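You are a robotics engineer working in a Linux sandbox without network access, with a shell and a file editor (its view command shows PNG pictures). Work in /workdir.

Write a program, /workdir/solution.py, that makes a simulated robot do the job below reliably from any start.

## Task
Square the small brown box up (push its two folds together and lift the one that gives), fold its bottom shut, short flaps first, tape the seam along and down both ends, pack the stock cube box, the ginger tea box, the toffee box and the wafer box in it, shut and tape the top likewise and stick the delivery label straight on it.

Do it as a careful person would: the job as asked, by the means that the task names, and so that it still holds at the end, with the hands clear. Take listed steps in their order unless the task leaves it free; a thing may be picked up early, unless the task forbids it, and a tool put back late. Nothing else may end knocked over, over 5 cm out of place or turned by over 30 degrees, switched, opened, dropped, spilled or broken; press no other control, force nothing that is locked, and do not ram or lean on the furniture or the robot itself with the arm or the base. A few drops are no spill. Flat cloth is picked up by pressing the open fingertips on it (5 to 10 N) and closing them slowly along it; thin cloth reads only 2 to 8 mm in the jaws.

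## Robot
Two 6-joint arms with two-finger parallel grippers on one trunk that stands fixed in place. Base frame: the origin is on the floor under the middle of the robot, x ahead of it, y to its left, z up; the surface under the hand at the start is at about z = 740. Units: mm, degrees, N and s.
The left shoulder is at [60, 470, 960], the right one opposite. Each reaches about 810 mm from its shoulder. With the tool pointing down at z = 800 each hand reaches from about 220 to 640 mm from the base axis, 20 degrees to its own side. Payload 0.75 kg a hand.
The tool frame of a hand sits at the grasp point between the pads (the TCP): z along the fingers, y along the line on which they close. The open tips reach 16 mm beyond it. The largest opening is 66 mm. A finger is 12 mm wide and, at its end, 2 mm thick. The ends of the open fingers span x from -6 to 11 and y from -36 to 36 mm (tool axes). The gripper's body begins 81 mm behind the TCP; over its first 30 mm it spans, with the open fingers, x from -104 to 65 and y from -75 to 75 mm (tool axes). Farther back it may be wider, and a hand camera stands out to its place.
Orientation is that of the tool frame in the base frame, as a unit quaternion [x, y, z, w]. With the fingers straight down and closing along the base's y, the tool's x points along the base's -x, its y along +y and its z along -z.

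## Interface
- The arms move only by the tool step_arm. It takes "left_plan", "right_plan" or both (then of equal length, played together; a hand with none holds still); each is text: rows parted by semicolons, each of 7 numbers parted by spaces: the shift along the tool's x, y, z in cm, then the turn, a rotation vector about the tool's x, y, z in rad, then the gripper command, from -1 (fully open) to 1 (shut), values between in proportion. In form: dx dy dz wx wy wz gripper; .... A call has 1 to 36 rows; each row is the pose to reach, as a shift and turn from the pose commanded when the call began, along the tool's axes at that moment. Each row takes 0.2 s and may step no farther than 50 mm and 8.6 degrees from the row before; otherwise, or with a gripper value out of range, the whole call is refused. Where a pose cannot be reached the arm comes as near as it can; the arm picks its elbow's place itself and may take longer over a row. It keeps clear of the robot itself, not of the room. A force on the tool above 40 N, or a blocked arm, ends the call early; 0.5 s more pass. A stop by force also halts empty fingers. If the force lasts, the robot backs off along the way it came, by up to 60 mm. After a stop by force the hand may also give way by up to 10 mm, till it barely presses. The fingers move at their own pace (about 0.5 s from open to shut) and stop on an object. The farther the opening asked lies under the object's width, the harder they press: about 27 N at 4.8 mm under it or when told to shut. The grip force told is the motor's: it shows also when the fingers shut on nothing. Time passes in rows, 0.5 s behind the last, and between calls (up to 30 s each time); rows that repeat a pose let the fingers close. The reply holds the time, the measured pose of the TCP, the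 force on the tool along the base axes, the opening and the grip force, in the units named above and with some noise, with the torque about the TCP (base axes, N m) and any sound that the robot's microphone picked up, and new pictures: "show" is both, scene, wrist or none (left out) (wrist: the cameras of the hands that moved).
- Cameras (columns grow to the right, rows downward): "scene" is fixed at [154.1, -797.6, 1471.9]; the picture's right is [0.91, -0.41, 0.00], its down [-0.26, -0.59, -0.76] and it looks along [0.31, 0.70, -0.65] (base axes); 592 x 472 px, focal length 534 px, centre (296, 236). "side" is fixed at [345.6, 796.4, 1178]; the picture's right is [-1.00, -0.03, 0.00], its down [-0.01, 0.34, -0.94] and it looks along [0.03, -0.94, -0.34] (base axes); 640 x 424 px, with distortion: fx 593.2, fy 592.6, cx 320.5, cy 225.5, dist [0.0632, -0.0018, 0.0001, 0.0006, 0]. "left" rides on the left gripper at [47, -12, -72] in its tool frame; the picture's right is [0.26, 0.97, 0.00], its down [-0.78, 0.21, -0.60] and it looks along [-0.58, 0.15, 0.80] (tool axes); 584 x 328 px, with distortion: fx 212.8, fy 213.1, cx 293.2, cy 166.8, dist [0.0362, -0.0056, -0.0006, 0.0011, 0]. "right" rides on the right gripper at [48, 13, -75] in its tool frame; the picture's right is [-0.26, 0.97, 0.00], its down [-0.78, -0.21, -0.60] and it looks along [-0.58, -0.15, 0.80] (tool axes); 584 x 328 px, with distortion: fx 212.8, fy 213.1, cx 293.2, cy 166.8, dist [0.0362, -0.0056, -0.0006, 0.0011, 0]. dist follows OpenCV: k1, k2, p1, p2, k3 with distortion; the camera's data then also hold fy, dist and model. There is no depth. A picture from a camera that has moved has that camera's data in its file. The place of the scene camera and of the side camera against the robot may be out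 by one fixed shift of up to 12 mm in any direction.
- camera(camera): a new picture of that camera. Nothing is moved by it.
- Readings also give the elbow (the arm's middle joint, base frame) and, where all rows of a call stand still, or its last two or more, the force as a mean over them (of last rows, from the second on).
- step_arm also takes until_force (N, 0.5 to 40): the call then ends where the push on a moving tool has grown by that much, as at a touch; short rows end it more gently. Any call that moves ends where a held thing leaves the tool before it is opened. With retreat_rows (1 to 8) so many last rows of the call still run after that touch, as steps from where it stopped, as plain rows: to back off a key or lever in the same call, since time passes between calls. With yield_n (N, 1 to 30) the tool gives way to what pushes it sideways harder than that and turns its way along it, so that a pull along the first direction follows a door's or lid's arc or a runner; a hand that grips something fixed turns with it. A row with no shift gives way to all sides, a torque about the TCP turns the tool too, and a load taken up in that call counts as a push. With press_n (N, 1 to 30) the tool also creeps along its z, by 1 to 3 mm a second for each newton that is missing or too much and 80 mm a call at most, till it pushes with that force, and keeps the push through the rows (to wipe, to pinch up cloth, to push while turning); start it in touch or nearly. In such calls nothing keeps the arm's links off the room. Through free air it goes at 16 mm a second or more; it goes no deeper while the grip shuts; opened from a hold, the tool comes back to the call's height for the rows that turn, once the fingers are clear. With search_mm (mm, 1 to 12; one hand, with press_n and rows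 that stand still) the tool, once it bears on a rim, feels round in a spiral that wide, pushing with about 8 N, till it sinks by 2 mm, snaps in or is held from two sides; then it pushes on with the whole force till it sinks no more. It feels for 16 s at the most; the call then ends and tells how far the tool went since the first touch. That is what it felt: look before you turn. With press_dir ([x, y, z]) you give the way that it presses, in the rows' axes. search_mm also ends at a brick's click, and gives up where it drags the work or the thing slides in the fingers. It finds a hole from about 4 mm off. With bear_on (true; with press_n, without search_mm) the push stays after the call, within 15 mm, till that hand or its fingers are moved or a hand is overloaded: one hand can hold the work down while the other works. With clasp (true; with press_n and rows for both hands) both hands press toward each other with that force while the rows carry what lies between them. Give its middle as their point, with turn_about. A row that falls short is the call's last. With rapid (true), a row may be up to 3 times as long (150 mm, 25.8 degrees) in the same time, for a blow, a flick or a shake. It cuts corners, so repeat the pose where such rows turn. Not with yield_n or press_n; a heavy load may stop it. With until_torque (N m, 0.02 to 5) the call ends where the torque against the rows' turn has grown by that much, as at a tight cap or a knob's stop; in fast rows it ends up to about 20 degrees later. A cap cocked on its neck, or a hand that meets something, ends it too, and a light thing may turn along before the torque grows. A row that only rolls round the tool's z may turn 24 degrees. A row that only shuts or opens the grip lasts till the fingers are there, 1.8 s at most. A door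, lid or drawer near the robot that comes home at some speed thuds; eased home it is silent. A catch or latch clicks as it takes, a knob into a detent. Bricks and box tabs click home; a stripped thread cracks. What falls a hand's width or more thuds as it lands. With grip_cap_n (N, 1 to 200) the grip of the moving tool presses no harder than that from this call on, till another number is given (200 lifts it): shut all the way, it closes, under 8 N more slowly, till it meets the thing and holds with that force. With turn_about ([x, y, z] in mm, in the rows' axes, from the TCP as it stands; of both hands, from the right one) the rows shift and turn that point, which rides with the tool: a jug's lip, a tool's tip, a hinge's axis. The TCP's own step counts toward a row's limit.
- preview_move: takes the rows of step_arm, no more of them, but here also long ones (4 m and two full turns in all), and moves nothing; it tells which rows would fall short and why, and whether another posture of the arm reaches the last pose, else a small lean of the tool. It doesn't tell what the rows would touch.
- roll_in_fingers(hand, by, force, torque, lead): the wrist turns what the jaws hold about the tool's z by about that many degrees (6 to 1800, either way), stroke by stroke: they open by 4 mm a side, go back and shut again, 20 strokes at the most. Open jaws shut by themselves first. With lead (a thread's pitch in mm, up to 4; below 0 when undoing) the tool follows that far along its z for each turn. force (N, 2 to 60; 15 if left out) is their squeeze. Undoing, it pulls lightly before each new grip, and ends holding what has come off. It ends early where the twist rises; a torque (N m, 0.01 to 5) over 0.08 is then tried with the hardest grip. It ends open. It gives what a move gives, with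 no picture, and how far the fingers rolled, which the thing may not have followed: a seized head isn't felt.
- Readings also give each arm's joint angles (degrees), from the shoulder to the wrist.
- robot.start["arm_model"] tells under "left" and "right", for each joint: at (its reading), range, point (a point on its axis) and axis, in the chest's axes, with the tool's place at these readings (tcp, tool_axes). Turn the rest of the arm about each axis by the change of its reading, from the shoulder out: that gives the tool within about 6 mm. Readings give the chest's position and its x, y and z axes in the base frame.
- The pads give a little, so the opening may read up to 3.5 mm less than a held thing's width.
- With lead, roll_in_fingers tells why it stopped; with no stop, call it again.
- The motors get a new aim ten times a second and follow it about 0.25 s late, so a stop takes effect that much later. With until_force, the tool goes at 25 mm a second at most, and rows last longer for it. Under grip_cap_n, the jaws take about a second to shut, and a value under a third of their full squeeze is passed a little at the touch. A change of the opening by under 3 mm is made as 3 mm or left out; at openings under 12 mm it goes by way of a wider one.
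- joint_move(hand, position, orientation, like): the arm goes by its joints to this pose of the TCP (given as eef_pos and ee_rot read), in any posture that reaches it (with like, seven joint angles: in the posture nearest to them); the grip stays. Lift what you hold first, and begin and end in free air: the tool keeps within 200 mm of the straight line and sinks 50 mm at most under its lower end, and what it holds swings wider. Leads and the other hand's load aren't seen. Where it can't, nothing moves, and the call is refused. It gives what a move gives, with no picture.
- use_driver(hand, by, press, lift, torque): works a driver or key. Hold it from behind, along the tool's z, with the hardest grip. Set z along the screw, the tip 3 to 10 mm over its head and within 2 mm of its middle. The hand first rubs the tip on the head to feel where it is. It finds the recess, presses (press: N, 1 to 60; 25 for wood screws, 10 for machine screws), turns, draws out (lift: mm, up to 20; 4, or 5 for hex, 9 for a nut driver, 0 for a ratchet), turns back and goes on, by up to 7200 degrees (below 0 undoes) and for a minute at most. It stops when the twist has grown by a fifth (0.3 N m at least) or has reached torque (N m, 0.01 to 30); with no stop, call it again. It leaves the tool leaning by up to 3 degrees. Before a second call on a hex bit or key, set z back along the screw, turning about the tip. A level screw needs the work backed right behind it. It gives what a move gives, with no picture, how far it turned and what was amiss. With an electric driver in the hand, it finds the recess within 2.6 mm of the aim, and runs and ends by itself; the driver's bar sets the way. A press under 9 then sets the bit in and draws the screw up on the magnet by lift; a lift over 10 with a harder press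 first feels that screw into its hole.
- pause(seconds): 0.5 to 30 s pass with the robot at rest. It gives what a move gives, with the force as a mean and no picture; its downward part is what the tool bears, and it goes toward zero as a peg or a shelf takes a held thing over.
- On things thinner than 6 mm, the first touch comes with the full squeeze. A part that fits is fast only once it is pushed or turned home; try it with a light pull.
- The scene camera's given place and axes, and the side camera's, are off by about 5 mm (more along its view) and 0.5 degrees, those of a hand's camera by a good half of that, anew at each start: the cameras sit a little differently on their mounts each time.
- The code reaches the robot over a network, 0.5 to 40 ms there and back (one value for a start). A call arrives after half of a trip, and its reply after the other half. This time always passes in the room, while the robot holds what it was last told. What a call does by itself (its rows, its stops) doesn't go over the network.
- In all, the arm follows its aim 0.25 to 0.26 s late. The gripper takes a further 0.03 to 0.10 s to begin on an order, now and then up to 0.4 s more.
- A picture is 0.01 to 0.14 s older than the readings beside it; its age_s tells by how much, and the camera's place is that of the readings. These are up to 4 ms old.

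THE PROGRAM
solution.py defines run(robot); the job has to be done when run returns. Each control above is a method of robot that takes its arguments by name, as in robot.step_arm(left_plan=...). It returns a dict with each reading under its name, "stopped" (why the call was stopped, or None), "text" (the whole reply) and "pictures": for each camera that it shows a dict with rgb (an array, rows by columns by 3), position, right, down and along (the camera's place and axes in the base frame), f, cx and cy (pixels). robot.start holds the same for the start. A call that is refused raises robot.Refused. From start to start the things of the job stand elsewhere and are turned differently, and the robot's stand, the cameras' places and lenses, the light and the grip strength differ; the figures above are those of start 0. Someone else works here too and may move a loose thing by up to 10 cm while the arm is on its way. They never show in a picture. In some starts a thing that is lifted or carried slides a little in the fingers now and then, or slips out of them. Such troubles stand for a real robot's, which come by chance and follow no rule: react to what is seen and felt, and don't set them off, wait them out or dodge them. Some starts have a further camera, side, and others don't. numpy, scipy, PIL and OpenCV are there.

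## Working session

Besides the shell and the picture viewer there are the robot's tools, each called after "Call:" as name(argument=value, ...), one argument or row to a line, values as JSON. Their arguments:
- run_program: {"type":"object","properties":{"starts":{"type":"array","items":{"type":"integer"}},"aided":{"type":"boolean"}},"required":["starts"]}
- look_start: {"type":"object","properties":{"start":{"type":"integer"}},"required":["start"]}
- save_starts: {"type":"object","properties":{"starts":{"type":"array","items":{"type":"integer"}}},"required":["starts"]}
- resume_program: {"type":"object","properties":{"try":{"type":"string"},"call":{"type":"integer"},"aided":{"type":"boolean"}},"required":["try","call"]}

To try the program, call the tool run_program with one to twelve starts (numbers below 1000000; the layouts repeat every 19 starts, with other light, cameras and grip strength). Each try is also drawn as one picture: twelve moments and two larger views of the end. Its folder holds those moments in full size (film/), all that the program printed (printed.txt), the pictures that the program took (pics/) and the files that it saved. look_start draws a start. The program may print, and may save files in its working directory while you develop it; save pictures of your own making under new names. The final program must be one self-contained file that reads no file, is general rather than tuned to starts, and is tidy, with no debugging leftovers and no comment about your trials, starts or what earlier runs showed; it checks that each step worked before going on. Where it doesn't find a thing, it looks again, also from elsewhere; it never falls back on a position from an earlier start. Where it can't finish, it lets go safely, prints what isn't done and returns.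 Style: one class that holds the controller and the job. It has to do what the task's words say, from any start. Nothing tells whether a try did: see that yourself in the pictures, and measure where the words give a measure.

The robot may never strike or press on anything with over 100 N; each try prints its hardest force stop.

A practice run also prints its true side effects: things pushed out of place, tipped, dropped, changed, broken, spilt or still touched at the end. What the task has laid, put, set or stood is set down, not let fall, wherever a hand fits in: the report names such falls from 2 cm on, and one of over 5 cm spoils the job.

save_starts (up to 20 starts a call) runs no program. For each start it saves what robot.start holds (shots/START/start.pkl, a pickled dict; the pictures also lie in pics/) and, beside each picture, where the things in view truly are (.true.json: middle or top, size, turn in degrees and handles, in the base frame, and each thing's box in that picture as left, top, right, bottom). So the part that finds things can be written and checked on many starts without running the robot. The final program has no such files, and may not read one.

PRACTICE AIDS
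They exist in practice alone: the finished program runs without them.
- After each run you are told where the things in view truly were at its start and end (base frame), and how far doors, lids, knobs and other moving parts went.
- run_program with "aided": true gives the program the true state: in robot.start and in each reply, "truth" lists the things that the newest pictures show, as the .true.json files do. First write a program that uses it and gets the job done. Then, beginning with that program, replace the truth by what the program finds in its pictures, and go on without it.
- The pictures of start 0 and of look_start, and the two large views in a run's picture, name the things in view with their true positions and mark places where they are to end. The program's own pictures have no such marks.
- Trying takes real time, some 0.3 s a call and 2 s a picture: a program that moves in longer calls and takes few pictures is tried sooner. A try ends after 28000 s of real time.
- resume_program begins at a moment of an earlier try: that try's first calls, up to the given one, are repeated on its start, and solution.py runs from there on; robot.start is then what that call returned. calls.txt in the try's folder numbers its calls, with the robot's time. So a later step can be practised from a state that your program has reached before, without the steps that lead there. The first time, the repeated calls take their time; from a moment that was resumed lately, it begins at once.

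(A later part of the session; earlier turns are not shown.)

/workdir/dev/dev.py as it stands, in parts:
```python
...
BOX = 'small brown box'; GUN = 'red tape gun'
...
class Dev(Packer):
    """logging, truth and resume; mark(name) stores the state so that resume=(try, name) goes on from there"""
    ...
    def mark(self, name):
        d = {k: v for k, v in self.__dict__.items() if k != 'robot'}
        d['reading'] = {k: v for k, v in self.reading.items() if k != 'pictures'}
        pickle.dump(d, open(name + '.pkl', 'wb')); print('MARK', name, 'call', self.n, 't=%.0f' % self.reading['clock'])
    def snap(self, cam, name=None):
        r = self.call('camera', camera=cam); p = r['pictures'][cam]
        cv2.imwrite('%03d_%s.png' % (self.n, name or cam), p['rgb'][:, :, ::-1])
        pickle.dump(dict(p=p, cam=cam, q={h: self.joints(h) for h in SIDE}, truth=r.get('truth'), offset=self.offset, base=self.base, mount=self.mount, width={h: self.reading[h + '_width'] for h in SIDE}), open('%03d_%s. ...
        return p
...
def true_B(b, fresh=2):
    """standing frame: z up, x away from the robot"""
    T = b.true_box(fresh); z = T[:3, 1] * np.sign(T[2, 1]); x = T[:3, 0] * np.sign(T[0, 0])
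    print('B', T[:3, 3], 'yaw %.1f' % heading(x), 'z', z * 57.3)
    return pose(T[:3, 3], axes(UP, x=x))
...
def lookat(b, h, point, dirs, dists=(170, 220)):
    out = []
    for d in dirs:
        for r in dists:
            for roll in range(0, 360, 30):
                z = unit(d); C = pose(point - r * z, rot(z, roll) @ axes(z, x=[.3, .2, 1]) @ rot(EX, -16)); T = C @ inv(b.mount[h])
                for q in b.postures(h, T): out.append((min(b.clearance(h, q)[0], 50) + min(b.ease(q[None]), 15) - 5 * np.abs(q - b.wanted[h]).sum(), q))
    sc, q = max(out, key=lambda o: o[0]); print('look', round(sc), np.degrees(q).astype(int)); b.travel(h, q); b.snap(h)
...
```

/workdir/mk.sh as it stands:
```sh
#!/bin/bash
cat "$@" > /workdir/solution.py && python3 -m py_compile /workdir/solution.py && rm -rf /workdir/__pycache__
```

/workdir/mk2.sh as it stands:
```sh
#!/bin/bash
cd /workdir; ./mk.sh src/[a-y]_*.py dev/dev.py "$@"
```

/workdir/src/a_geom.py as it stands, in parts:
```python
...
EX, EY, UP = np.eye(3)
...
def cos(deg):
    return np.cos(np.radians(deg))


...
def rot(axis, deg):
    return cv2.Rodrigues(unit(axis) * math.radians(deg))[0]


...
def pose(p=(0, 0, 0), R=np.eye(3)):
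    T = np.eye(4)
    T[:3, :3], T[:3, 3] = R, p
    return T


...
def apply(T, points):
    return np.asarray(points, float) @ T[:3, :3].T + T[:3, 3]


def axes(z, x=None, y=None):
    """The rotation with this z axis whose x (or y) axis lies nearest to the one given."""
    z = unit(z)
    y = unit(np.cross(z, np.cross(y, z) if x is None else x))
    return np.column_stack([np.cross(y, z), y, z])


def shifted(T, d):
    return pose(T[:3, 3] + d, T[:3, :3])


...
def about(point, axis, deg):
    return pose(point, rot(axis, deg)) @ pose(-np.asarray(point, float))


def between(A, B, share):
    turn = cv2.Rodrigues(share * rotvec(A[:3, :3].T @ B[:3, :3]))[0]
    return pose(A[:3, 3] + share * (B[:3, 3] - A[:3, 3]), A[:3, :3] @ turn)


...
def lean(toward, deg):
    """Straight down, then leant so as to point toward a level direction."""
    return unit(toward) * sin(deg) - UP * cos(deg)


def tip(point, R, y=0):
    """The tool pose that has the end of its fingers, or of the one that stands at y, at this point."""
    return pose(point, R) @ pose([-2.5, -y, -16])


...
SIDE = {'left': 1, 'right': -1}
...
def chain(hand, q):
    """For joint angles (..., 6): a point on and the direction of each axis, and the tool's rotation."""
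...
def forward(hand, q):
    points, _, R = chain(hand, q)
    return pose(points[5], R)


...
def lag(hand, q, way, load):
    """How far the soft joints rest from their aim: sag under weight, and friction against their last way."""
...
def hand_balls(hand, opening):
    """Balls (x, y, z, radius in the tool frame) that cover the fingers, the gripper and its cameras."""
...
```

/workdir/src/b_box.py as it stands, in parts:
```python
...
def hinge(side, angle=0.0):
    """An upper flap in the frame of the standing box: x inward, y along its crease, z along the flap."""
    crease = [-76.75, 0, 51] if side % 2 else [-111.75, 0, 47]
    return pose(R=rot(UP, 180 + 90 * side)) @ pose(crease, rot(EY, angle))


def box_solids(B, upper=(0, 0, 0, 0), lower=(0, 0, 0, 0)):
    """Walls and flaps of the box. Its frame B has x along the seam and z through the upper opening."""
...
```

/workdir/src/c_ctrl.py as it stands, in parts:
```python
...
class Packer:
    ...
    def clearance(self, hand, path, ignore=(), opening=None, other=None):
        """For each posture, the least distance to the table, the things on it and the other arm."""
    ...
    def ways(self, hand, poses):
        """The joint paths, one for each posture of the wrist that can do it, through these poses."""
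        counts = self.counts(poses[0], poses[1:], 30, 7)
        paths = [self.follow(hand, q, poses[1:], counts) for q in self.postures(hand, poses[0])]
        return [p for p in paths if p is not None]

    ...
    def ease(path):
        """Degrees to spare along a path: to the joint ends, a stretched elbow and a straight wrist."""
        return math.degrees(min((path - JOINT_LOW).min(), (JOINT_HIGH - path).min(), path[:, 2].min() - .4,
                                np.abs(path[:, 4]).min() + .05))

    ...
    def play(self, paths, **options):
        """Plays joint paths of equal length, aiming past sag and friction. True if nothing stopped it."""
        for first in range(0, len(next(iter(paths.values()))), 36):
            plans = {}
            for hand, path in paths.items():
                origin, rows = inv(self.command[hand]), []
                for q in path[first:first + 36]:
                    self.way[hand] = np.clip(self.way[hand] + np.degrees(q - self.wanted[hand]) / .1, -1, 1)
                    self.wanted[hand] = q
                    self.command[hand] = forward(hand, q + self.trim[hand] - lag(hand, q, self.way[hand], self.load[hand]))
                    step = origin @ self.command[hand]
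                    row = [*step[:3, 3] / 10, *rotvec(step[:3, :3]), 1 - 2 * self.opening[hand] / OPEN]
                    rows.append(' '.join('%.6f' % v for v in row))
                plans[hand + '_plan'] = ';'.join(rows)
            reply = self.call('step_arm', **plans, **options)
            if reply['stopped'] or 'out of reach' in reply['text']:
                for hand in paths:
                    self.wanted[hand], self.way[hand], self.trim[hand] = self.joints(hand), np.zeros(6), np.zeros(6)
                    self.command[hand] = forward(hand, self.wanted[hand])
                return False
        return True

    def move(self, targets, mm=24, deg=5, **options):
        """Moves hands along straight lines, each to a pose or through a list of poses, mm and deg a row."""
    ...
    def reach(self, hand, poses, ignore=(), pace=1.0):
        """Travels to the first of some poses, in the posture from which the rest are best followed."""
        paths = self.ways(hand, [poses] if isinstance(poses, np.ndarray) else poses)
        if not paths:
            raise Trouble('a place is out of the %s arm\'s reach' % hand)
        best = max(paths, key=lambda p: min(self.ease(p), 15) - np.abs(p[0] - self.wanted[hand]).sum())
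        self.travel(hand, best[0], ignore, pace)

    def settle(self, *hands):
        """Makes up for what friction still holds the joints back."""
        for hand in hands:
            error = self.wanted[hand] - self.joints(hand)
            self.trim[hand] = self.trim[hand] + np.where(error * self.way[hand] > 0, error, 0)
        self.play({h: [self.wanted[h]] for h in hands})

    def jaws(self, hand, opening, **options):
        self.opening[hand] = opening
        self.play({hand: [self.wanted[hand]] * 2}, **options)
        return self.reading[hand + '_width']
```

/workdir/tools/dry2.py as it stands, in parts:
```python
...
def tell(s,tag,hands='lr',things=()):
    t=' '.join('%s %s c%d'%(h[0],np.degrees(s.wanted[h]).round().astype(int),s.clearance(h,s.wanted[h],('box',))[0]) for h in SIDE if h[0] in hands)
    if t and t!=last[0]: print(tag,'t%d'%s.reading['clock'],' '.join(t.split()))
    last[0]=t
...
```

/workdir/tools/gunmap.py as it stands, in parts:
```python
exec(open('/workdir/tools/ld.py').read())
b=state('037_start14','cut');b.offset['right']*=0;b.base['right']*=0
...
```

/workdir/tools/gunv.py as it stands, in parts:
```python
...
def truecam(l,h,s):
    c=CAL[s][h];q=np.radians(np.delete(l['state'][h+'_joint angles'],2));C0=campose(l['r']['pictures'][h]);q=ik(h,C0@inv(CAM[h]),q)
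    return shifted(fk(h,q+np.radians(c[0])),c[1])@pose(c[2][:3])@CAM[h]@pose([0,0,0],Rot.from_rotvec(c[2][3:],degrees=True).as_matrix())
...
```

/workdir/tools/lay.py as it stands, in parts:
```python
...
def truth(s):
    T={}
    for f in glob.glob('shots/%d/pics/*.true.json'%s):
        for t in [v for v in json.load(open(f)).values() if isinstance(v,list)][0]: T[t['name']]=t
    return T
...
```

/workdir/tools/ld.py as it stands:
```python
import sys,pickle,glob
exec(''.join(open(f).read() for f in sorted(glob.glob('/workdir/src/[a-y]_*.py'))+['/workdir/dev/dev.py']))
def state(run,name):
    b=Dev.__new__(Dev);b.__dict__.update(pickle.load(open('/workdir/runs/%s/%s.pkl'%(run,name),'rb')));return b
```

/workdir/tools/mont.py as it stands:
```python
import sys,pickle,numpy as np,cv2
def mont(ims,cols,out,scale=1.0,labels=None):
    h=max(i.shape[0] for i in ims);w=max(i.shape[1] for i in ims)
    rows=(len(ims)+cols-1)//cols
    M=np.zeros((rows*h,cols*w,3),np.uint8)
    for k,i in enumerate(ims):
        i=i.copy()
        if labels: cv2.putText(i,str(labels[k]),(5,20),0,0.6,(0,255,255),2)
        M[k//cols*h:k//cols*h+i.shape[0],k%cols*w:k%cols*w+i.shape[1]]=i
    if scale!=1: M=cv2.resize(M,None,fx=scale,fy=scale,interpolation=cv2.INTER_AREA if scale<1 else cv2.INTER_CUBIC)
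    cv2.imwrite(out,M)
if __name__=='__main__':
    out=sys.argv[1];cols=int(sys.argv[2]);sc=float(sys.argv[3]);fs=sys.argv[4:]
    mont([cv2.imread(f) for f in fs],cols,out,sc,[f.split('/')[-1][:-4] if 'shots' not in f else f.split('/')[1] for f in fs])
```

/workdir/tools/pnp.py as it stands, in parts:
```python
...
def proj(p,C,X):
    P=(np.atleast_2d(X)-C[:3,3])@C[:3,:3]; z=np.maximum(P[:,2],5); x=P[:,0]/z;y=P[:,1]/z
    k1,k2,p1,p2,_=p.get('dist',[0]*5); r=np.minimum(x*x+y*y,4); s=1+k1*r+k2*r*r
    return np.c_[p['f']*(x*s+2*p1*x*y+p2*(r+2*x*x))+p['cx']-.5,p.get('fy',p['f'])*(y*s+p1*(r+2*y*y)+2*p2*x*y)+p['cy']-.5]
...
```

```bash
cd /workdir && python3 - <<'E'
exec(open('/workdir/tools/ld.py').read())
np.set_printoptions(precision=2)
for run,ns,F in (('039',(123,129,135,141),None),('038',(120,),None),('036',(93,),(0,0,14)),('033',(69,),(0,0,9))):
  for l in open('/workdir/runs/%s_start14/moves.txt'%run) if run!='033' else []:
    n,h,fn,w,q,way,ff,load,f=json.loads(l)
    if n in ns:
        P,D,R=chain(h,np.array(q));Fv=np.array(F if F else (0,SIDE[h]*10,0));t=(D*np.cross(P[5]+16*R[:,2]-P,Fv)).sum(1)/1000
        print(n,h[0],'err',np.degrees(np.subtract(q,w)),'tau',t,np.array(way).round(),np.round(f))
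E
python3 - <<'E'
exec(open('/workdir/tools/ld.py').read())
np.set_printoptions(precision=2)
for f in sorted(glob.glob('/workdir/runs/*/moves.txt')):
  for l in open(f):
    n,h,fn,w,q,way,ff,load,F=json.loads(l)
    if fn=='travel': print(f[14:17],n,h[0],np.degrees(np.subtract(q,w)),np.array(way).round().astype(int),(forward(h,np.array(q))-forward(h,np.array(w)))[:3,3].round(),load[3])
E
```

```text
123 l err [-1.    0.91 -0.31 -0.35 -0.22  0.57] tau [-3.44  0.54  1.55  0.   -0.03  0.  ] [ 1. -1.  1. -1. -1.  1.] [ 4.  9. -4.]
123 r err [-0.84  0.44  0.14  0.54  0.16  0.27] tau [-3.19  0.08  0.31  0.12 -0.09  0.  ] [ 1. -1.  1. -0. -1.  1.] [  3. -12.  -5.]
129 l err [-0.86  0.89 -0.37 -0.84 -0.32  0.24] tau [-3.49  0.53  1.67 -0.29 -0.3  -0.  ] [ 1. -1.  1. -1. -1.  1.] [ 5.  8. -4.]
129 r err [-0.93  0.46 -0.22 -0.21 -0.17  0.21] tau [-3.24  0.09  0.36 -0.05 -0.55 -0.  ] [ 1. -1.  1. -1. -1.  1.] [  2. -12.  -4.]
135 l err [-0.55  0.63 -0.08 -0.8  -0.33  0.22] tau [-3.51  0.53  1.76 -0.53 -0.33  0.  ] [ 1. -1. -1. -1. -1.  1.] [ 3.  6. -2.]
135 r err [-0.65  0.83 -0.45 -0.57 -0.19  0.4 ] tau [-3.27  0.11  0.46 -0.3  -0.83  0.  ] [ 1. -1. -0. -1. -1.  1.] [-0. -9. -3.]
141 l err [-0.84  0.89 -0.15 -0.94 -0.21  0.62] tau [-3.5   0.53  1.77 -0.53 -0.34 -0.  ] [ 1. -1. -1. -1. -1.  1.] [-0. 10. -3.]
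141 r err [-0.66  0.37 -0.44 -0.27 -0.37  1.01] tau [-3.27  0.11  0.49 -0.29 -0.83  0.  ] [ 1. -1. -1. -1. -1.  1.] [-1. -9. -4.]
120 l err [-1.39  0.46  0.19 -0.67  0.19 -0.95] tau [-3.41  0.79  1.96 -0.44  0.48 -0.  ] [ 1.  1. -1. -1.  1.  1.] [-4. 22.  2.]
120 r err [-1.68  0.    0.04 -0.87  0.55 -0.13] tau [-3.16  0.16  0.52 -0.24  0.74 -0.  ] [ 1.  1. -1.  1.  1.  1.] [ -3. -19.   2.]
93 l err [ 0.06 -1.31 -1.15  1.25 -0.03  0.85] tau [ 0.   -9.32 -5.83  1.71 -0.32 -0.  ] [-1.  1.  1.  1. -1. -1.] [ 2. -3. 14.]
036 111 l [-0.1   0.28 -0.02 -0.51  0.15  0.12] [ 1  1 -1  1  1  1] [-0.  0. -2.] 0.0
037 110 l [-0.2   0.18 -0.02 -0.81  0.15  0.42] [ 1  1 -1  1  1  1] [-0.  0. -2.] 0.0
038 110 r [ 0.21  0.16  0.43 -0.2   0.24  1.09] [-1  1 -1 -1 -1 -1] [-0.  0. -4.] 4.5
038 111 r [ 0.3  -0.36  0.62 -0.57  0.06  0.64] [-1  1  1 -1  1 -1] [-4.  2. -1.] 4.5
038 116 l [ 0.21  0.04 -0.24  0.46  0.21  0.1 ] [ 1  1  1 -1 -1 -1] [ 1. -2.  1.] 0.0
038 117 r [-0.1  -0.12  0.18 -0.28  0.29  0.27] [ 1  1 -1  1 -1 -1] [-1. -1. -1.] 0.0
038 128 l [ 0.52 -2.05  0.72 -1.    1.08 -0.74] [ 1  1 -1 -1 -1  1] [-3.  1. 19.] 0.0
038 129 r [ 0.18 -0.   -0.51 -0.41  0.31  0.75] [ 1 -1  1  1  1 -1] [ 2. -0.  2.] 0.0
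039 116 l [ 0.08  0.27  0.29 -0.06  0.62 -0.53] [-1  1  1 -1 -1 -1] [-1. -0. -4.] 0.0
039 117 l [-0.01  0.09 -0.26 -0.08  0.23 -0.15] [-1  1  1 -1 -1 -1] [ 0. -1.  1.] 0.0
039 118 r [ 0.22 -0.27  0.03 -0.35 -0.14  0.3 ] [-1  1  1  1  1  1] [0. 0. 1.] 0.0
039 119 r [ -6.01 -24.23   5.37 -76.25  -2.14   3.61] [ 1  1 -1  1 -1 -1] [-168. -160.    8.] 0.0
039 120 r [-0.41 -0.03  0.47 -0.36  0.26  0.21] [ 1  1 -1  1  1 -1] [-2. -2.  0.] 0.0
039 125 l [ 0.02  0.21 -0.12  0.13  0.5  -0.06] [ 1  1  1 -1 -1  1] [-1. -1.  0.] 0.0
039 126 r [-0.5   0.45  0.63  0.19  0.65 -0.1 ] [ 1 -1  1 -1 -1  1] [-3. -2. -1.] 0.0
039 131 l [-0.06  0.54  0.31  0.55  0.4  -0.42] [ 1 -1 -1 -1 -1  1] [-2.  1. -5.] 0.0
039 132 r [-0.65 -0.33  0.68 -0.15  0.46  0.46] [ 1  1  1 -1 -1 -1] [-3. -3.  1.] 0.0
039 137 l [ 0.01  0.37 -0.09 -0.06  0.06 -0.1 ] [ 1 -1  1  1 -1  1] [-0.  0. -3.] 0.0
039 138 r [-0.39  0.17  0.23 -0.22  0.18  0.29] [-1 -1  1 -1  1  1] [-1. -2. -1.] 0.0
039 143 l [ 0.06  0.28 -0.14  0.41 -0.01 -0.33] [ 1  1  1 -1  1 -1] [ 1. -1. -1.] 0.0
039 144 l [ 0.08 -0.26  0.38  0.22  0.02 -0.04] [ 1  1  1 -1  1 -1] [-1.  0.  1.] 0.0
039 145 r [-0.23 -0.06  0.31 -0.27  0.24  1.31] [ 1  1  1  1 -1 -1] [-2. -1. -0.] 0.0
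039 146 r [-0.17  0.03  0.23 -0.14  0.07  1.07] [ 1  1  1  1 -1 -1] [-1. -1. -1.] 0.0
039 151 l [-0.19  0.09 -0.52 -0.48  0.25  0.25] [ 1  1  1 -1 -1  1] [2. 0. 2.] 0.0
039 152 r [-0.43  0.21  0.31  0.1   0.62  0.59] [ 1 -1  1 -1 -1  1] [-2. -1. -1.] 0.0
```

```bash
cd /workdir && python3 - <<'E'
s=open('src/c_ctrl.py').read()
s=s.replace("""                    self.command[hand] = forward(hand, q + self.trim[hand] - lag(""","""                    self.trim[hand] = self.trim[hand] * (self.trim[hand] * self.way[hand] > 0)
                    self.command[hand] = forward(hand, q + self.trim[hand] - lag(""")
open('src/c_ctrl.py','w').write(s)
E
cat > exp/e28.py <<'E'
def run(robot):
    b = Dev(robot, 14, resume=('038_start14', 'taped')); live = hasattr(robot, 'camera')
    B = true_B(b, 9)
    E = pose([370, -235, 792.75]); b.opening = {'left': 0, 'right': 66}
    def script(h, turn):
        s = SIDE[h]
        def at(F, a, gap):
            F = F @ pose(R=rot(EY, turn * a))
            if h == 'right': return F @ tip([0, s * (78.5 + gap), -22], axes(lean(-s * EY, 90 - 9 * cos(a)), x=UP))
            return F @ tip([0, s * (78.5 + gap), -22], rot(EY, -turn * a) @ axes(lean(-s * EY, 82), x=rot(EY, turn * (a - 100)) @ -UP))
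        S = [at(B, 0, g) for g in (40, 8, -6)] + [at(pose([385, -190, 940], between(B, E, k / 12)[:3, :3]), 15 * k, -6) for k in range(13)]
        return S + [at(shifted(E, dz * UP), 180, g) for g, dz in ((-6, 20), (-6, 0), (30, 0))]
    for turn in (1, -1): print(turn, [[(round(b.ease(p)), round(b.clearance(h, p, ('box', 'arm')).min())) for p in b.ways(h, script(h, turn))] for h in SIDE])
    turn = max((1, -1), key=lambda t: min(max([b.ease(p) for p in b.ways(h, script(h, t))] + [-99]) for h in SIDE))
    S = {h: script(h, turn) for h in SIDE}
    for h in SIDE: b.reach(h, S[h])
    b.snap('side')
    b.move({h: S[h][1] for h in SIDE}, mm=12); b.settle('left', 'right'); b.tell('near', 'lr', [BOX])
    for a, c, mm in ((2, 3, 4), (3, 4, 12), (4, 10, 12), (10, 16, 12), (16, 17, 15), (17, 18, 5), (18, 19, 8)):
        b.move({h: S[h][a:c] for h in SIDE}, mm=mm, deg=6); b.tell('flip %d' % c, 'lr', [BOX])
        if c == 16: b.snap('side')
        if live and c in (4, 16) and b.truth[BOX]['centre'][2] < 900: return
    b.snap('scene'); B = true_B(b) if live else E; b.B = B; b.solids['box'] = box_solids(B, lower=[90] * 4); b.mark('flipped')
    def sp(h, a, up=0):
        s = SIDE[h]; edge = apply(hinge(2 - s, a), [0, 0, 77])
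        return B @ tip(edge + 14 * lean(-s * EY, 68) + 6 * lean(-s * EY, 158) + up * UP, axes(lean(-s * EY, 50), x=-UP))
    S = {h: [sp(h, 0, 40), sp(h, 0, 4), sp(h, -3, -6), sp(h, -20, -6), sp(h, -40, -4), sp(h, -58, -3), sp(h, -35, 5), sp(h, -20, 50)] for h in SIDE}
    b.opening['left'] = 66
    for h in SIDE: b.reach(h, S[h])
    for a, c, mm in ((1, 2, 12), (2, 4, 7), (4, 6, 7), (6, 8, 15)):
        b.move({h: S[h][a:c] for h in SIDE}, mm=mm, deg=6); b.tell('spread %d' % c, 'lr', [BOX])
    b.snap('scene'); b.B = true_B(b) if live else E; b.mark('spread')
E
./mk2.sh exp/e28.py && python3 tools/dry2.py 14 | head -3
```

```text
B [ 384.  -142.   866.3] yaw -2.5 z [-0.   0.1 57.3]
1 [[(4, 13)], [(9, 5)]]
-1 [[(4, 13)], [(6, 5)]]
```

Call:
resume_program(
  try="038_start14",
  call=115,
  aided=true,
)

```text
start 14: the program ran to its end; ended at 322 s after 23 calls; force stops 0; side effects: none; picture: runs/040_start14/film.png
truly, at the start (base frame, mm): small brown box middle [390.0, -75.0, 742.0], turned -90.0 degrees; stock cube box middle [315.0, 94.0, 755.0], turned -118.0 degrees; small brown box inside top [345.0, -75.0, 818.0], turned -90.0 degrees; ginger tea box middle [398.0, 232.0, 760.0], turned 8.0 degrees; toffee box middle [455.0, 147.0, 756.0], turned -86.0 degrees; wafer box middle [436.0, 321.0, 759.0], turned 7.0 degrees; delivery label middle [545.0, 180.0, 815.0], turned -90.0 degrees; label feeder middle [571.0, 180.0, 777.0], turned -90.0 degrees; small brown box left bottom flap middle [305.0, -40.0, 748.0], turned to 0.0 degrees (shut 90.0, open 0.0); small brown box front bottom flap middle [301.0, -75.0, 742.0], turned to 0.0 degrees (shut 90.0, open 0.0); small brown box left wall middle [390.0, -40.0, 748.0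], turned to 2.0 degrees (shut 90.0, open 0.0); small brown box back bottom flap middle [301.0, -225.0, 751.0], turned to 0.0 degrees (shut 90.0, open 0.0); small brown box back wall middle [390.0, -225.0, 751.0], turned to 178.0 degrees (shut 90.0, open 0.0); small brown box right bottom flap middle [305.0, -260.0, 744.0], turned to -0.0 degrees (shut 90.0, open 0.0); small brown box left top flap middle [475.0, -40.0, 748.0], turned to 0.0 degrees (shut 90.0, open 0.0); small brown box front top flap middle [479.0, -75.0, 742.0], turned to 0.0 degrees (shut 90.0, open 0.0)
truly, at the end (base frame, mm): small brown box middle [376.0, -158.0, 792.0], turned -1.0 degrees; stock cube box middle [315.0, 94.0, 755.0], turned -118.0 degrees; small brown box inside top [375.0, -235.0, 748.0], turned -1.0 degrees; ginger tea box middle [398.0, 232.0, 760.0], turned 8.0 degrees; toffee box middle [455.0, 147.0, 756.0], turned -86.0 degrees; wafer box middle [436.0, 321.0, 759.0], turned 7.0 degrees; delivery label middle [545.0, 180.0, 815.0], turned -90.0 degrees; small brown box front top flap middle [376.0, -144.0, 878.0], turned to -22.3 degrees (shut 90.0, open 0.0); small brown box back top flap middle [373.0, -330.0, 877.0], turned to -27.8 degrees (shut 90.0, open 0.0); small brown box right top flap middle [487.0, -236.0, 877.0], turned to 0.0 degrees (shut 90.0, open 0.0); small brown box left top flap middle [263.0, -234.0, 877.0], turned to -0.0 degrees (shut 90.0, open 0.0); small brown box back wall middle [374.0, -312.0, 792.0], turned to 90.0 degrees (shut 90.0, open 0.0); small brown box right wall middle [487.0, -237.0, 792.0], turned to 90.0 degrees (shut 90.0, open 0.0); small brown box left wall middle [263.0, -234.0, 792.0], turned to 90.0 degrees (shut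 90.0, open 0.0); small brown box front bottom flap middle [375.0, -196.0, 742.0], turned to 90.2 degrees (shut 90.0, open 0.0); small brown box back bottom flap middle [374.0, -274.0, 742.0], turned to 90.2 degrees (shut 90.0, open 0.0)
truly, parts that move: small brown box left bottom flap turns from 90 (shut) to 0 (open) degrees: 0 at the start, 0 to 90 on the way, 89.9 at the end; small brown box front bottom flap turns from 90 (shut) to 0 (open) degrees: 0 at the start, 0 to 90.3 on the way, 90.2 at the end; small brown box left wall turns from 90 (shut) to 0 (open) degrees: 2 at the start, 2 to 90 on the way, 90 at the end; small brown box back bottom flap turns from 90 (shut) to 0 (open) degrees: 0 at the start, 0 to 90.3 on the way, 90.2 at the end; small brown box back wall turns from 90 (shut) to 0 (open) degrees: 178 at the start, 90 to 178 on the way, 90 at the end; small brown box right bottom flap turns from 90 (shut) to 0 (open) degrees: -0 at the start, -0 to 90 on the way, 89.9 at the end; small brown box left top flap turns from 90 (shut) to 0 (open) degrees: 0 at the start, 0 to 0 on the way, -0 at the end; small brown box front top flap turns from 90 (shut) to 0 (open) degrees: 0 at the start, -50.1 to 0 on the way, -22.3 at the end
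B [ 384.  -142.   866.3] yaw -2.5 z [-0.   0.1 57.3]
1 [[(4, 13)], [(9, 5)]]
-1 [[(4, 13)], [(6, 5)]]
122 near t=286 | L [391 -41 845] e[ 0 -1 -1] F[-3 3 2] w0.0 | R [ 382 -245 843] e[ 2 0 -1] F[-3 0 2] w65.9 | | small [387 -65 866] y178 t90 []
123 flip 3 t=288 | L [397 -47 844] e[ 7 6 -2] F[-5 19 5] w0.0 | R [ 386 -237 844] e[ 6 -7 -1] F[ -4 -15 3] w65.9 | | small [394 -67 866] y177 t90 []
124 flip 4 t=290 | L [398 -94 902] e[ 6 8 -18] F[-1 10 -5] w0.0 | R [ 386 -283 916] e[ 4 -5 -2] F[ 4 -8 -3] w65.9 | | small [ 395 -112 924] y176 t85 []
125 flip 10 t=294 | L [420 -96 939] e[10 7 -5] F[ 6 1 -3] w0.0 | R [ 409 -284 936] e[ 2 -5 -4] F[-3 -6 0] w65.9 | | small [ 396 -113 934] y-57 t89 []
126 flip 16 t=298 | L [390 -97 952] e[ 7 5 -13] F[ 3 5 -4] w0.0 | R [ 389 -285 965] e[ 4 -7 -2] F[ 5 -10 -3] w65.9 | | small [ 393 -118 926] y-1 t86 []
128 flip 17 t=301 | L [ 372 -142 832] e[ 4 5 -5] F[-5 12 2] w0.0 | R [ 372 -330 838] e[ 2 -8 -1] F[-2 -6 3] w65.9 | | small [ 375 -162 806] y-1 t88 []
129 flip 18 t=302 | L [ 374 -144 819] e[6 3 1] F[-6 18 7] w0.0 | R [ 373 -332 821] e[ 3 -9 1] F[ -3 -13 5] w65.9 | | small [ 377 -163 792] y-1 t90 []
130 flip 19 t=304 | L [ 367 -111 811] e[ 0 0 -7] F[ 4 -4 -5] w0.0 | R [ 367 -361 818] e[-3 -2 -2] F[-2 1 2] w65.9 | | small [ 376 -162 792] y-1 t90 []
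B [ 374.5 -239.   792.4] yaw -1.1 z [ 0.   0.  57.3]
MARK flipped call 131 t=304
134 spread 2 t=316 | L [ 377 -166 932] e[ 1 0 -5] F[-2 5 0] w65.6 | R [ 373 -312 935] e[ 0 -1 -2] F[ 0 -1 2] w65.9 | | small [ 376 -162 792] y-1 t90 []
135 spread 4 t=318 | L [ 377 -143 927] e[ 1 -3 5] F[ 6 -11 1] w65.6 | R [ 372 -333 931] e[0 5 8] F[-2 3 13] w65.9 | btf -14 ftf -17 | small [ 376 -162 792] y-1 t90 []
136 spread 6 t=320 | L [ 375 -103 904] e[-2 -2 10] F[ 4 -7 2] w65.9 | R [ 371 -375 896] e[-1 2 2] F[1 2 6] w65.9 | btf -60 ftf -50 | small [ 375 -159 792] y-1 t90 []
137 spread 8 t=322 | L [ 378 -139 976] e[ 1 1 -2] F[-5 7 -1] w65.6 | R [ 371 -338 975] e[-2 0 -3] F[ 0 1 -3] w65.9 | btf -28 ftf -22 | small [ 376 -158 792] y-1 t90 []
B [ 375.  -235.1  792.2] yaw -0.7 z [ 0.   0.  57.3]
MARK spread call 138 t=322
```

```bash
cd /workdir; cat > tools/ov.py <<'E'
# ov.py file.pk hand half scale : overlays the hand's balls
exec(open('/workdir/tools/ld.py').read())
sys.path.insert(0,'/workdir/tools')
from mont import mont
def proj0(p,X):
    P=(X-p['position'])@np.column_stack([p['right'],p['down'],p['along']]);x=P[:,:2]/P[:,2:];k=p.get('dist',[0]*5);r=(x*x).sum(1)[:,None]
    return x*(1+k[0]*r+k[1]*r*r)*p['f']+[p['cx'],p['cy']],p['f']/P[:,2]
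ims=[]
for f in sys.argv[4:]:
    d=pickle.load(open(f,'rb'));h=sys.argv[1];half,sc=int(sys.argv[2]),float(sys.argv[3]);p=d['p']
    T=shifted(forward(h,d['q'][h]+d['offset'][h]),d['base'][h]);bl=hand_balls(h,d['width'][h]);u,s=proj0(p,apply(T,bl[:,:3]));c=u.mean(0).astype(int)-half
    im=np.pad(p['rgb'][:,:,::-1],((400,400),(400,400),(0,0)))[400+c[1]:400+c[1]+2*half,400+c[0]:400+c[0]+2*half]
    im=cv2.resize((255*(im/255.)**.5).astype(np.uint8),None,fx=sc,fy=sc,interpolation=cv2.INTER_CUBIC)
    for a,r in zip((u-c)*sc,s*bl[:,3]*sc): cv2.circle(im,tuple(a.astype(int)),int(r),(0,255,0),1)
    ims.append(im)
mont(ims,len(ims),'/workdir/view/a.png')
E
python3 tools/ov.py left 100 3.2 runs/040_start14/*side.pk
```

```text
(no output)
```

View /workdir/view/a.png

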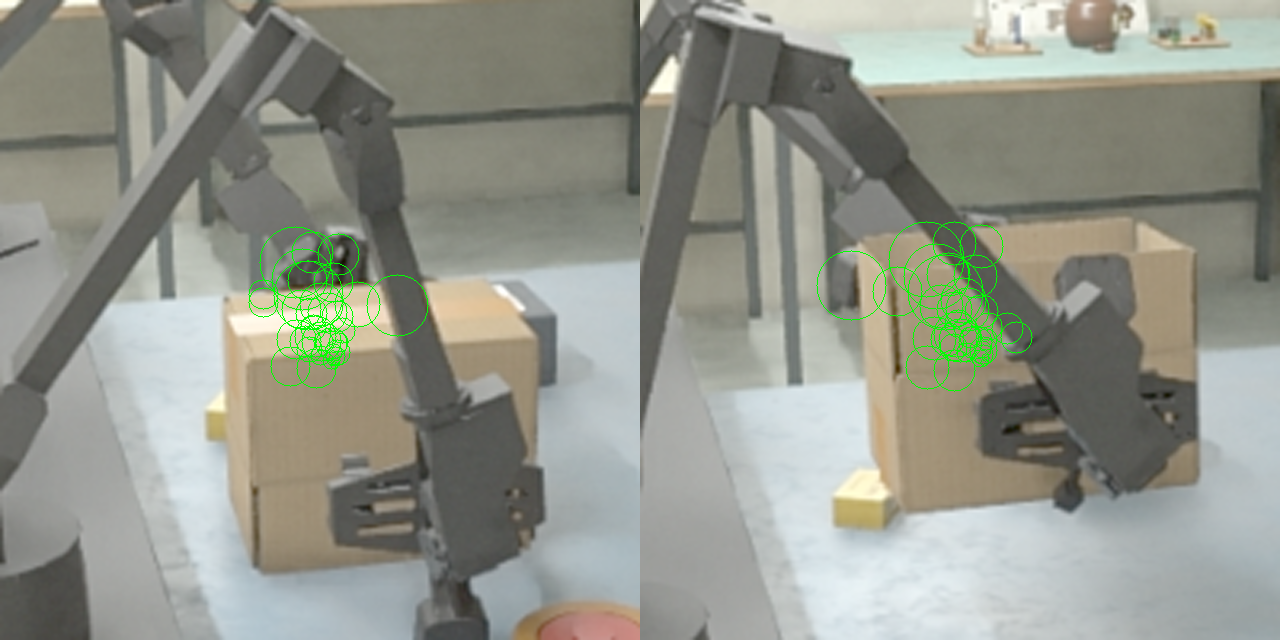

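```bash
cd /workdir && python3 - <<'E'
import sys; sys.path.insert(0,'tools')
from gunv import *
L=pickle.load(open('runs/003_start4/log.pkl','rb'));ims=[]
for n in (23,25):
    l=L[n];h=l['name'];p=l['r']['pictures'][h];u=proj(p,truecam(l,h,4),np.array([540,125,800.]))[0].astype(int)
    im=np.pad(p['rgb'][:,:,::-1],((200,200),(200,200),(0,0)))[200+u[1]-80:200+u[1]+80,200+u[0]-90:200+u[0]+90]
    ims.append(cv2.resize((255*(im/255.)**.7).astype(np.uint8),None,fx=3,fy=3,interpolation=cv2.INTER_CUBIC))
im=cv2.imread('runs/003_start4/020_board.png');ims.append(cv2.resize(im[:,100:470],None,fx=1.46,fy=1.46,interpolation=cv2.INTER_CUBIC))
mont(ims,3,'view/a.png')
E
```

```text
Traceback (most recent call last):
  File "<stdin>", line 5, in <module>
KeyError: 'label2'
```

View /workdir/view/a.png

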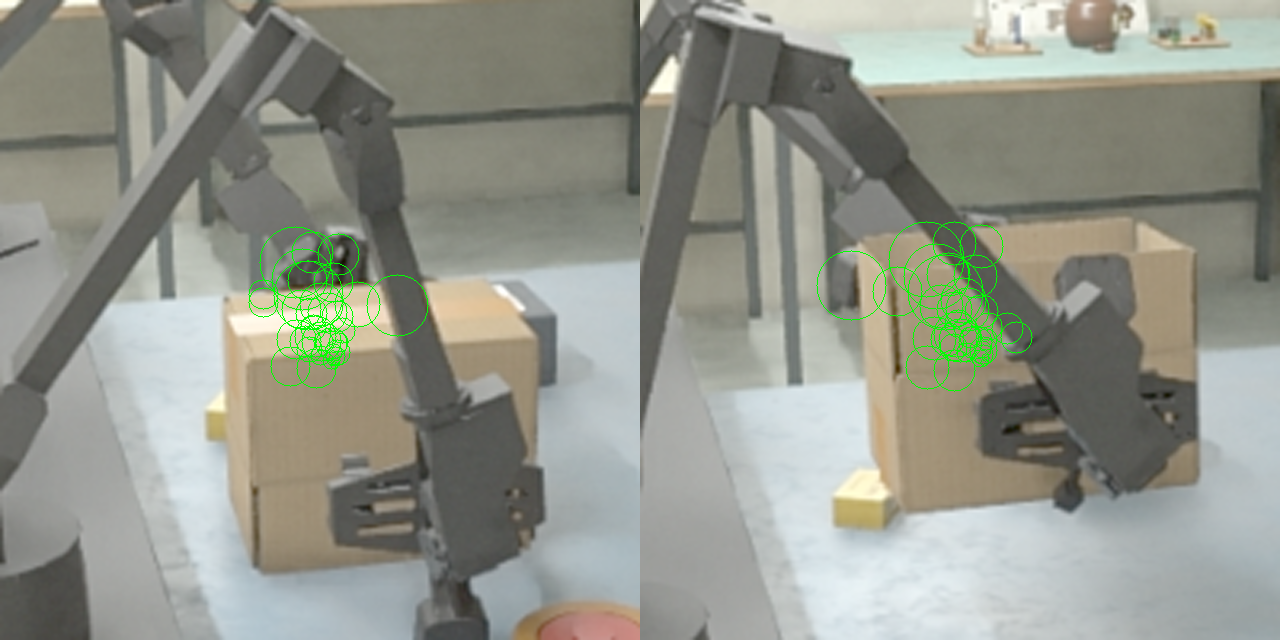

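```bash
cd /workdir && rm view/a.png; python3 - <<'E'
import sys; sys.path.insert(0,'tools')
from gunv import *
L=pickle.load(open('runs/003_start4/log.pkl','rb'));ims=[]
for n in (23,25):
    l=L[n];h=list(l['r']['pictures'])[0];p=l['r']['pictures'][h];u=proj(p,truecam(l,h,4),np.array([540,125,800.]))[0].astype(int)
    im=np.pad(p['rgb'][:,:,::-1],((200,200),(200,200),(0,0)))[200+u[1]-80:200+u[1]+80,200+u[0]-90:200+u[0]+90]
    ims.append(cv2.resize((255*(im/255.)**.7).astype(np.uint8),None,fx=3,fy=3,interpolation=cv2.INTER_CUBIC))
im=cv2.imread('runs/003_start4/020_board.png');ims.append(cv2.resize(im[:,100:470],None,fx=1.46,fy=1.46,interpolation=cv2.INTER_CUBIC))
mont(ims,3,'view/a.png')
E
```

```text
(no output)
```

View /workdir/view/a.png

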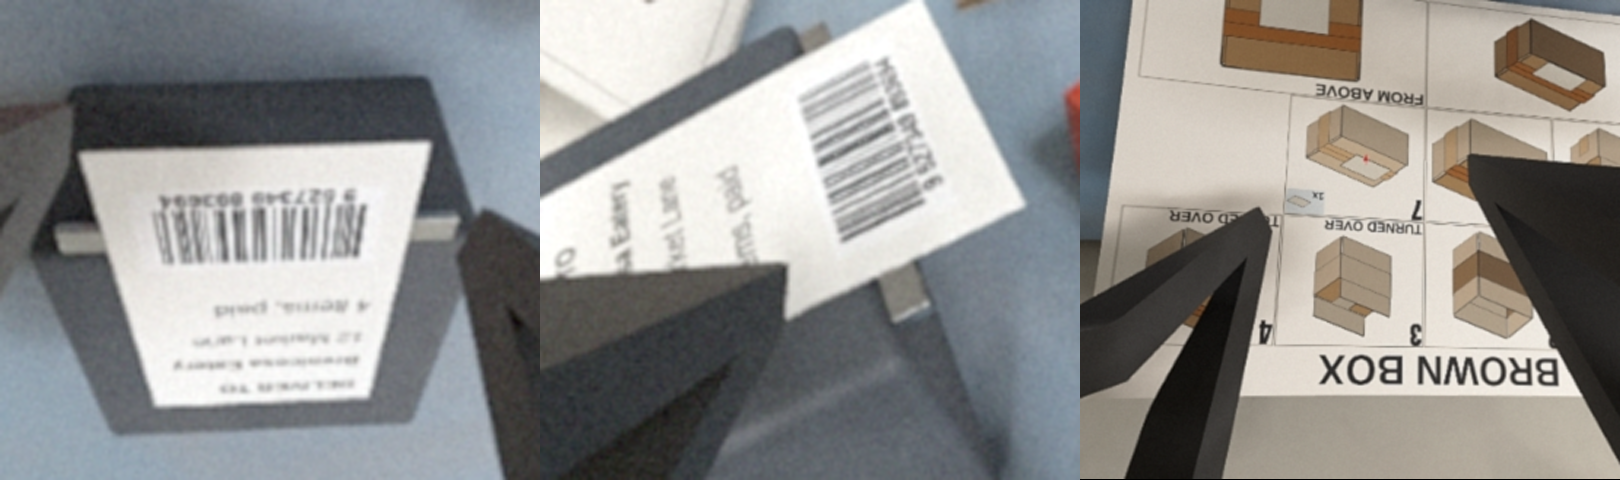

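```bash
cd /workdir && cat > exp/e29.py <<'E'
LAB = 'delivery label'
def run(robot):
    b = Dev(robot, 14, resume=('038_start14', 'taped')); live = hasattr(robot, 'camera')
    B = b.B = true_B(b, 9); b.opening = {'left': 26, 'right': 66}
    L = pose([545, 180, 815.3]); H = tip([-43, 0, 0], rot(UP, -15) @ axes(lean(EX, 72), y=UP))
    T = B @ pose([0, 30, 53.5])
    S = [shifted(L @ H, [-45, 0, 2]), L @ H, shifted(L @ H, [-15, 0, 12]), shifted(L @ H, [-50, 0, 30]), shifted(L @ H, [-110, 0, 70])]
    b.reach('left', S); b.settle('left'); b.snap('left'); b.move({'left': S[1]}, mm=6); b.snap('left'); b.jaws('left', 0); b.snap('left'); b.tell('pinch', 'l', [LAB])
    for P in S[2:]: b.move({'left': P}, mm=6); b.snap('scene'); b.tell('pull', 'l', [LAB, 'label feeder'])
    b.snap('left'); b.mark('label')
    A = lambda z: T @ about([-43, 0, z], EY, 12) @ shifted(H, z * UP)
    b.reach('left', [A(70), A(3)], pace=.6); b.settle('left')
    lookat(b, 'right', apply(T, [0, 0, 20]), [(0, 1, -.4), (.2, 1, -.4)], (200,)); b.tell('over', 'l', [LAB]); b.mark('over')
    for z in (25, 3): b.move({'left': A(z)}, mm=6); b.snap('right'); b.tell('low', 'l', [LAB])
    b.mark('low')
E
./mk2.sh exp/e29.py && python3 tools/dry2.py 14
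```

```text
B [ 384.  -142.   866.3] yaw -2.5 z [-0.   0.1 57.3]
pinch t270 l [ 44 37 121 38 -55 -104] c-5
pull t271 l [ 46 34 124 40 -55 -104] c6
pull t273 l [ 51 29 130 45 -57 -106] c29
pull t276 l [ 61 18 138 57 -57 -111] c81
look 47 [  26  -10  127 -122  -41   62]
over t294 l [ 78 40 61 -60 58 -2] c79
low t297 l [ 78 42 65 -64 55 5] c77
low t298 l [ 78 44 67 -66 54 8] c78
cpu 0.2
```

Call:
resume_program(
  try="038_start14",
  call=115,
  aided=true,
)

```text
start 14: the program ran to its end; ended at 301 s after 23 calls; force stops 0; side effects: order label is still touched; picture: runs/041_start14/film.png
truly, at the start (base frame, mm): small brown box middle [390.0, -75.0, 742.0], turned -90.0 degrees; stock cube box middle [315.0, 94.0, 755.0], turned -118.0 degrees; small brown box inside top [345.0, -75.0, 818.0], turned -90.0 degrees; ginger tea box middle [398.0, 232.0, 760.0], turned 8.0 degrees; toffee box middle [455.0, 147.0, 756.0], turned -86.0 degrees; wafer box middle [436.0, 321.0, 759.0], turned 7.0 degrees; delivery label middle [545.0, 180.0, 815.0], turned -90.0 degrees; label feeder middle [571.0, 180.0, 777.0], turned -90.0 degrees; small brown box left bottom flap middle [305.0, -40.0, 748.0], turned to 0.0 degrees (shut 90.0, open 0.0); small brown box front bottom flap middle [301.0, -75.0, 742.0], turned to 0.0 degrees (shut 90.0, open 0.0); small brown box left wall middle [390.0, -40.0, 748.0], turned to 2.0 degrees (shut 90.0, open 0.0); small brown box back bottom flap middle [301.0, -225.0, 751.0], turned to 0.0 degrees (shut 90.0, open 0.0); small brown box back wall middle [390.0, -225.0, 751.0], turned to 178.0 degrees (shut 90.0, open 0.0); small brown box right bottom flap middle [305.0, -260.0, 744.0], turned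 to -0.0 degrees (shut 90.0, open 0.0); small brown box left top flap middle [475.0, -40.0, 748.0], turned to 0.0 degrees (shut 90.0, open 0.0); small brown box front top flap middle [479.0, -75.0, 742.0], turned to 0.0 degrees (shut 90.0, open 0.0)
truly, at the end (base frame, mm): small brown box middle [388.0, -67.0, 866.0], turned 178.0 degrees; stock cube box middle [315.0, 94.0, 755.0], turned -118.0 degrees; small brown box inside top [384.0, -144.0, 911.0], turned 178.0 degrees; ginger tea box middle [436.0, 237.0, 760.0], turned 10.0 degrees; toffee box middle [455.0, 147.0, 756.0], turned -86.0 degrees; wafer box middle [436.0, 321.0, 759.0], turned 7.0 degrees; delivery label middle [388.0, -113.0, 928.0], turned -95.0 degrees; small brown box right bottom flap middle [311.0, -141.0, 913.0], turned to 90.0 degrees (shut 90.0, open 0.0); small brown box front bottom flap middle [386.0, -105.0, 917.0], turned to 90.3 degrees (shut 90.0, open 0.0); small brown box back bottom flap middle [383.0, -182.0, 917.0], turned to 90.3 degrees (shut 90.0, open 0.0); small brown box right wall middle [273.0, -139.0, 866.0], turned to 90.0 degrees (shut 90.0, open 0.0); small brown box back wall middle [381.0, -221.0, 866.0], turned to 90.0 degrees (shut 90.0, open 0.0); small brown box left bottom flap middle [458.0, -147.0, 913.0], turned to 90.0 degrees (shut 90.0, open 0.0); small brown box right top flap middle [273.0, -139.0, 782.0], turned to 0.0 degrees (shut 90.0, open 0.0); small brown box left wall middle [496.0, -148.0, 866.0], turned to 90.0 degrees (shut 90.0, open 0.0); small brown box back top flap middle [382.0, -220.0, 778.0], turned to 1.1 degrees (shut 90.0, open 0.0)
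truly, parts that move: small brown box left bottom flap turns from 90 (shut) to 0 (open) degrees: 0 at the start, 0 to 90 on the way, 90 at the end; small brown box front bottom flap turns from 90 (shut) to 0 (open) degrees: 0 at the start, 0 to 90.3 on the way, 90.3 at the end; small brown box left wall turns from 90 (shut) to 0 (open) degrees: 2 at the start, 2 to 90 on the way, 90 at the end; small brown box back bottom flap turns from 90 (shut) to 0 (open) degrees: 0 at the start, 0 to 90.3 on the way, 90.3 at the end; small brown box back wall turns from 90 (shut) to 0 (open) degrees: 178 at the start, 90 to 178 on the way, 90 at the end; small brown box right bottom flap turns from 90 (shut) to 0 (open) degrees: -0 at the start, -0 to 90 on the way, 90 at the end; small brown box left top flap turns from 90 (shut) to 0 (open) degrees: 0 at the start, 0 to 0 on the way, -0 at the end; small brown box front top flap turns from 90 (shut) to 0 (open) degrees: 0 at the start, 0 to 0.6 on the way, 0.6 at the end
B [ 384.  -142.   866.3] yaw -2.5 z [-0.   0.1 57.3]
122 pinch t=271 | L [485 178 827] e[-1 -4 7] F[-8 2 15] w0.0 | | deliv [546 179 822] y-91 t3 []
124 pull t=273 | L [472 181 830] e[ 0 0 -3] F[ 3 -1 -5] w0.0 | | deliv [533 183 823] y-91 t5 [] | label [571 180 777] y-90 t0 []
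126 pull t=275 | L [436 181 846] e[ 0 0 -4] F[ 2 -3 -4] w0.0 | | deliv [495 183 831] y-91 t17 [] | label [571 180 777] y-90 t0 []
128 pull t=278 | L [376 182 886] e[-1 0 -4] F[ 2 -2 -4] w0.0 | | deliv [429 185 858] y-91 t33 [] | label [571 180 777] y-90 t0 []
MARK label call 129 t=278
look 47 [  26  -10  127 -122  -41   62]
134 over t=297 | L [ 328 -109 998] e[ 0 -1 0] F[-1 6 0] w0.0 | | deliv [ 378 -109 960] y-94 t42 []
MARK over call 134 t=297
136 low t=299 | L [ 328 -109 953] e[-1 0 0] F[ 0 -2 2] w0.0 | | deliv [ 386 -111 936] y-95 t16 []
138 low t=300 | L [ 327 -110 939] e[-1 -2 8] F[-1 0 5] w0.3 | | deliv [ 388 -113 928] y-95 t1 []
MARK low call 138 t=300
```

```bash
cd /workdir && R=runs/041_start14; ls $R/*.png | xargs -n1 basename | xargs; python3 tools/mont.py view/a.png 3 0.9 $R/120_left.png $R/122_left.png $R/129_left.png $R/134_right.png $R/136_right.png $R/138_right.png
```

```text
118_left.png 120_left.png 122_left.png 124_scene.png 126_scene.png 128_scene.png 129_left.png 134_right.png 136_right.png 138_right.png film.png
```

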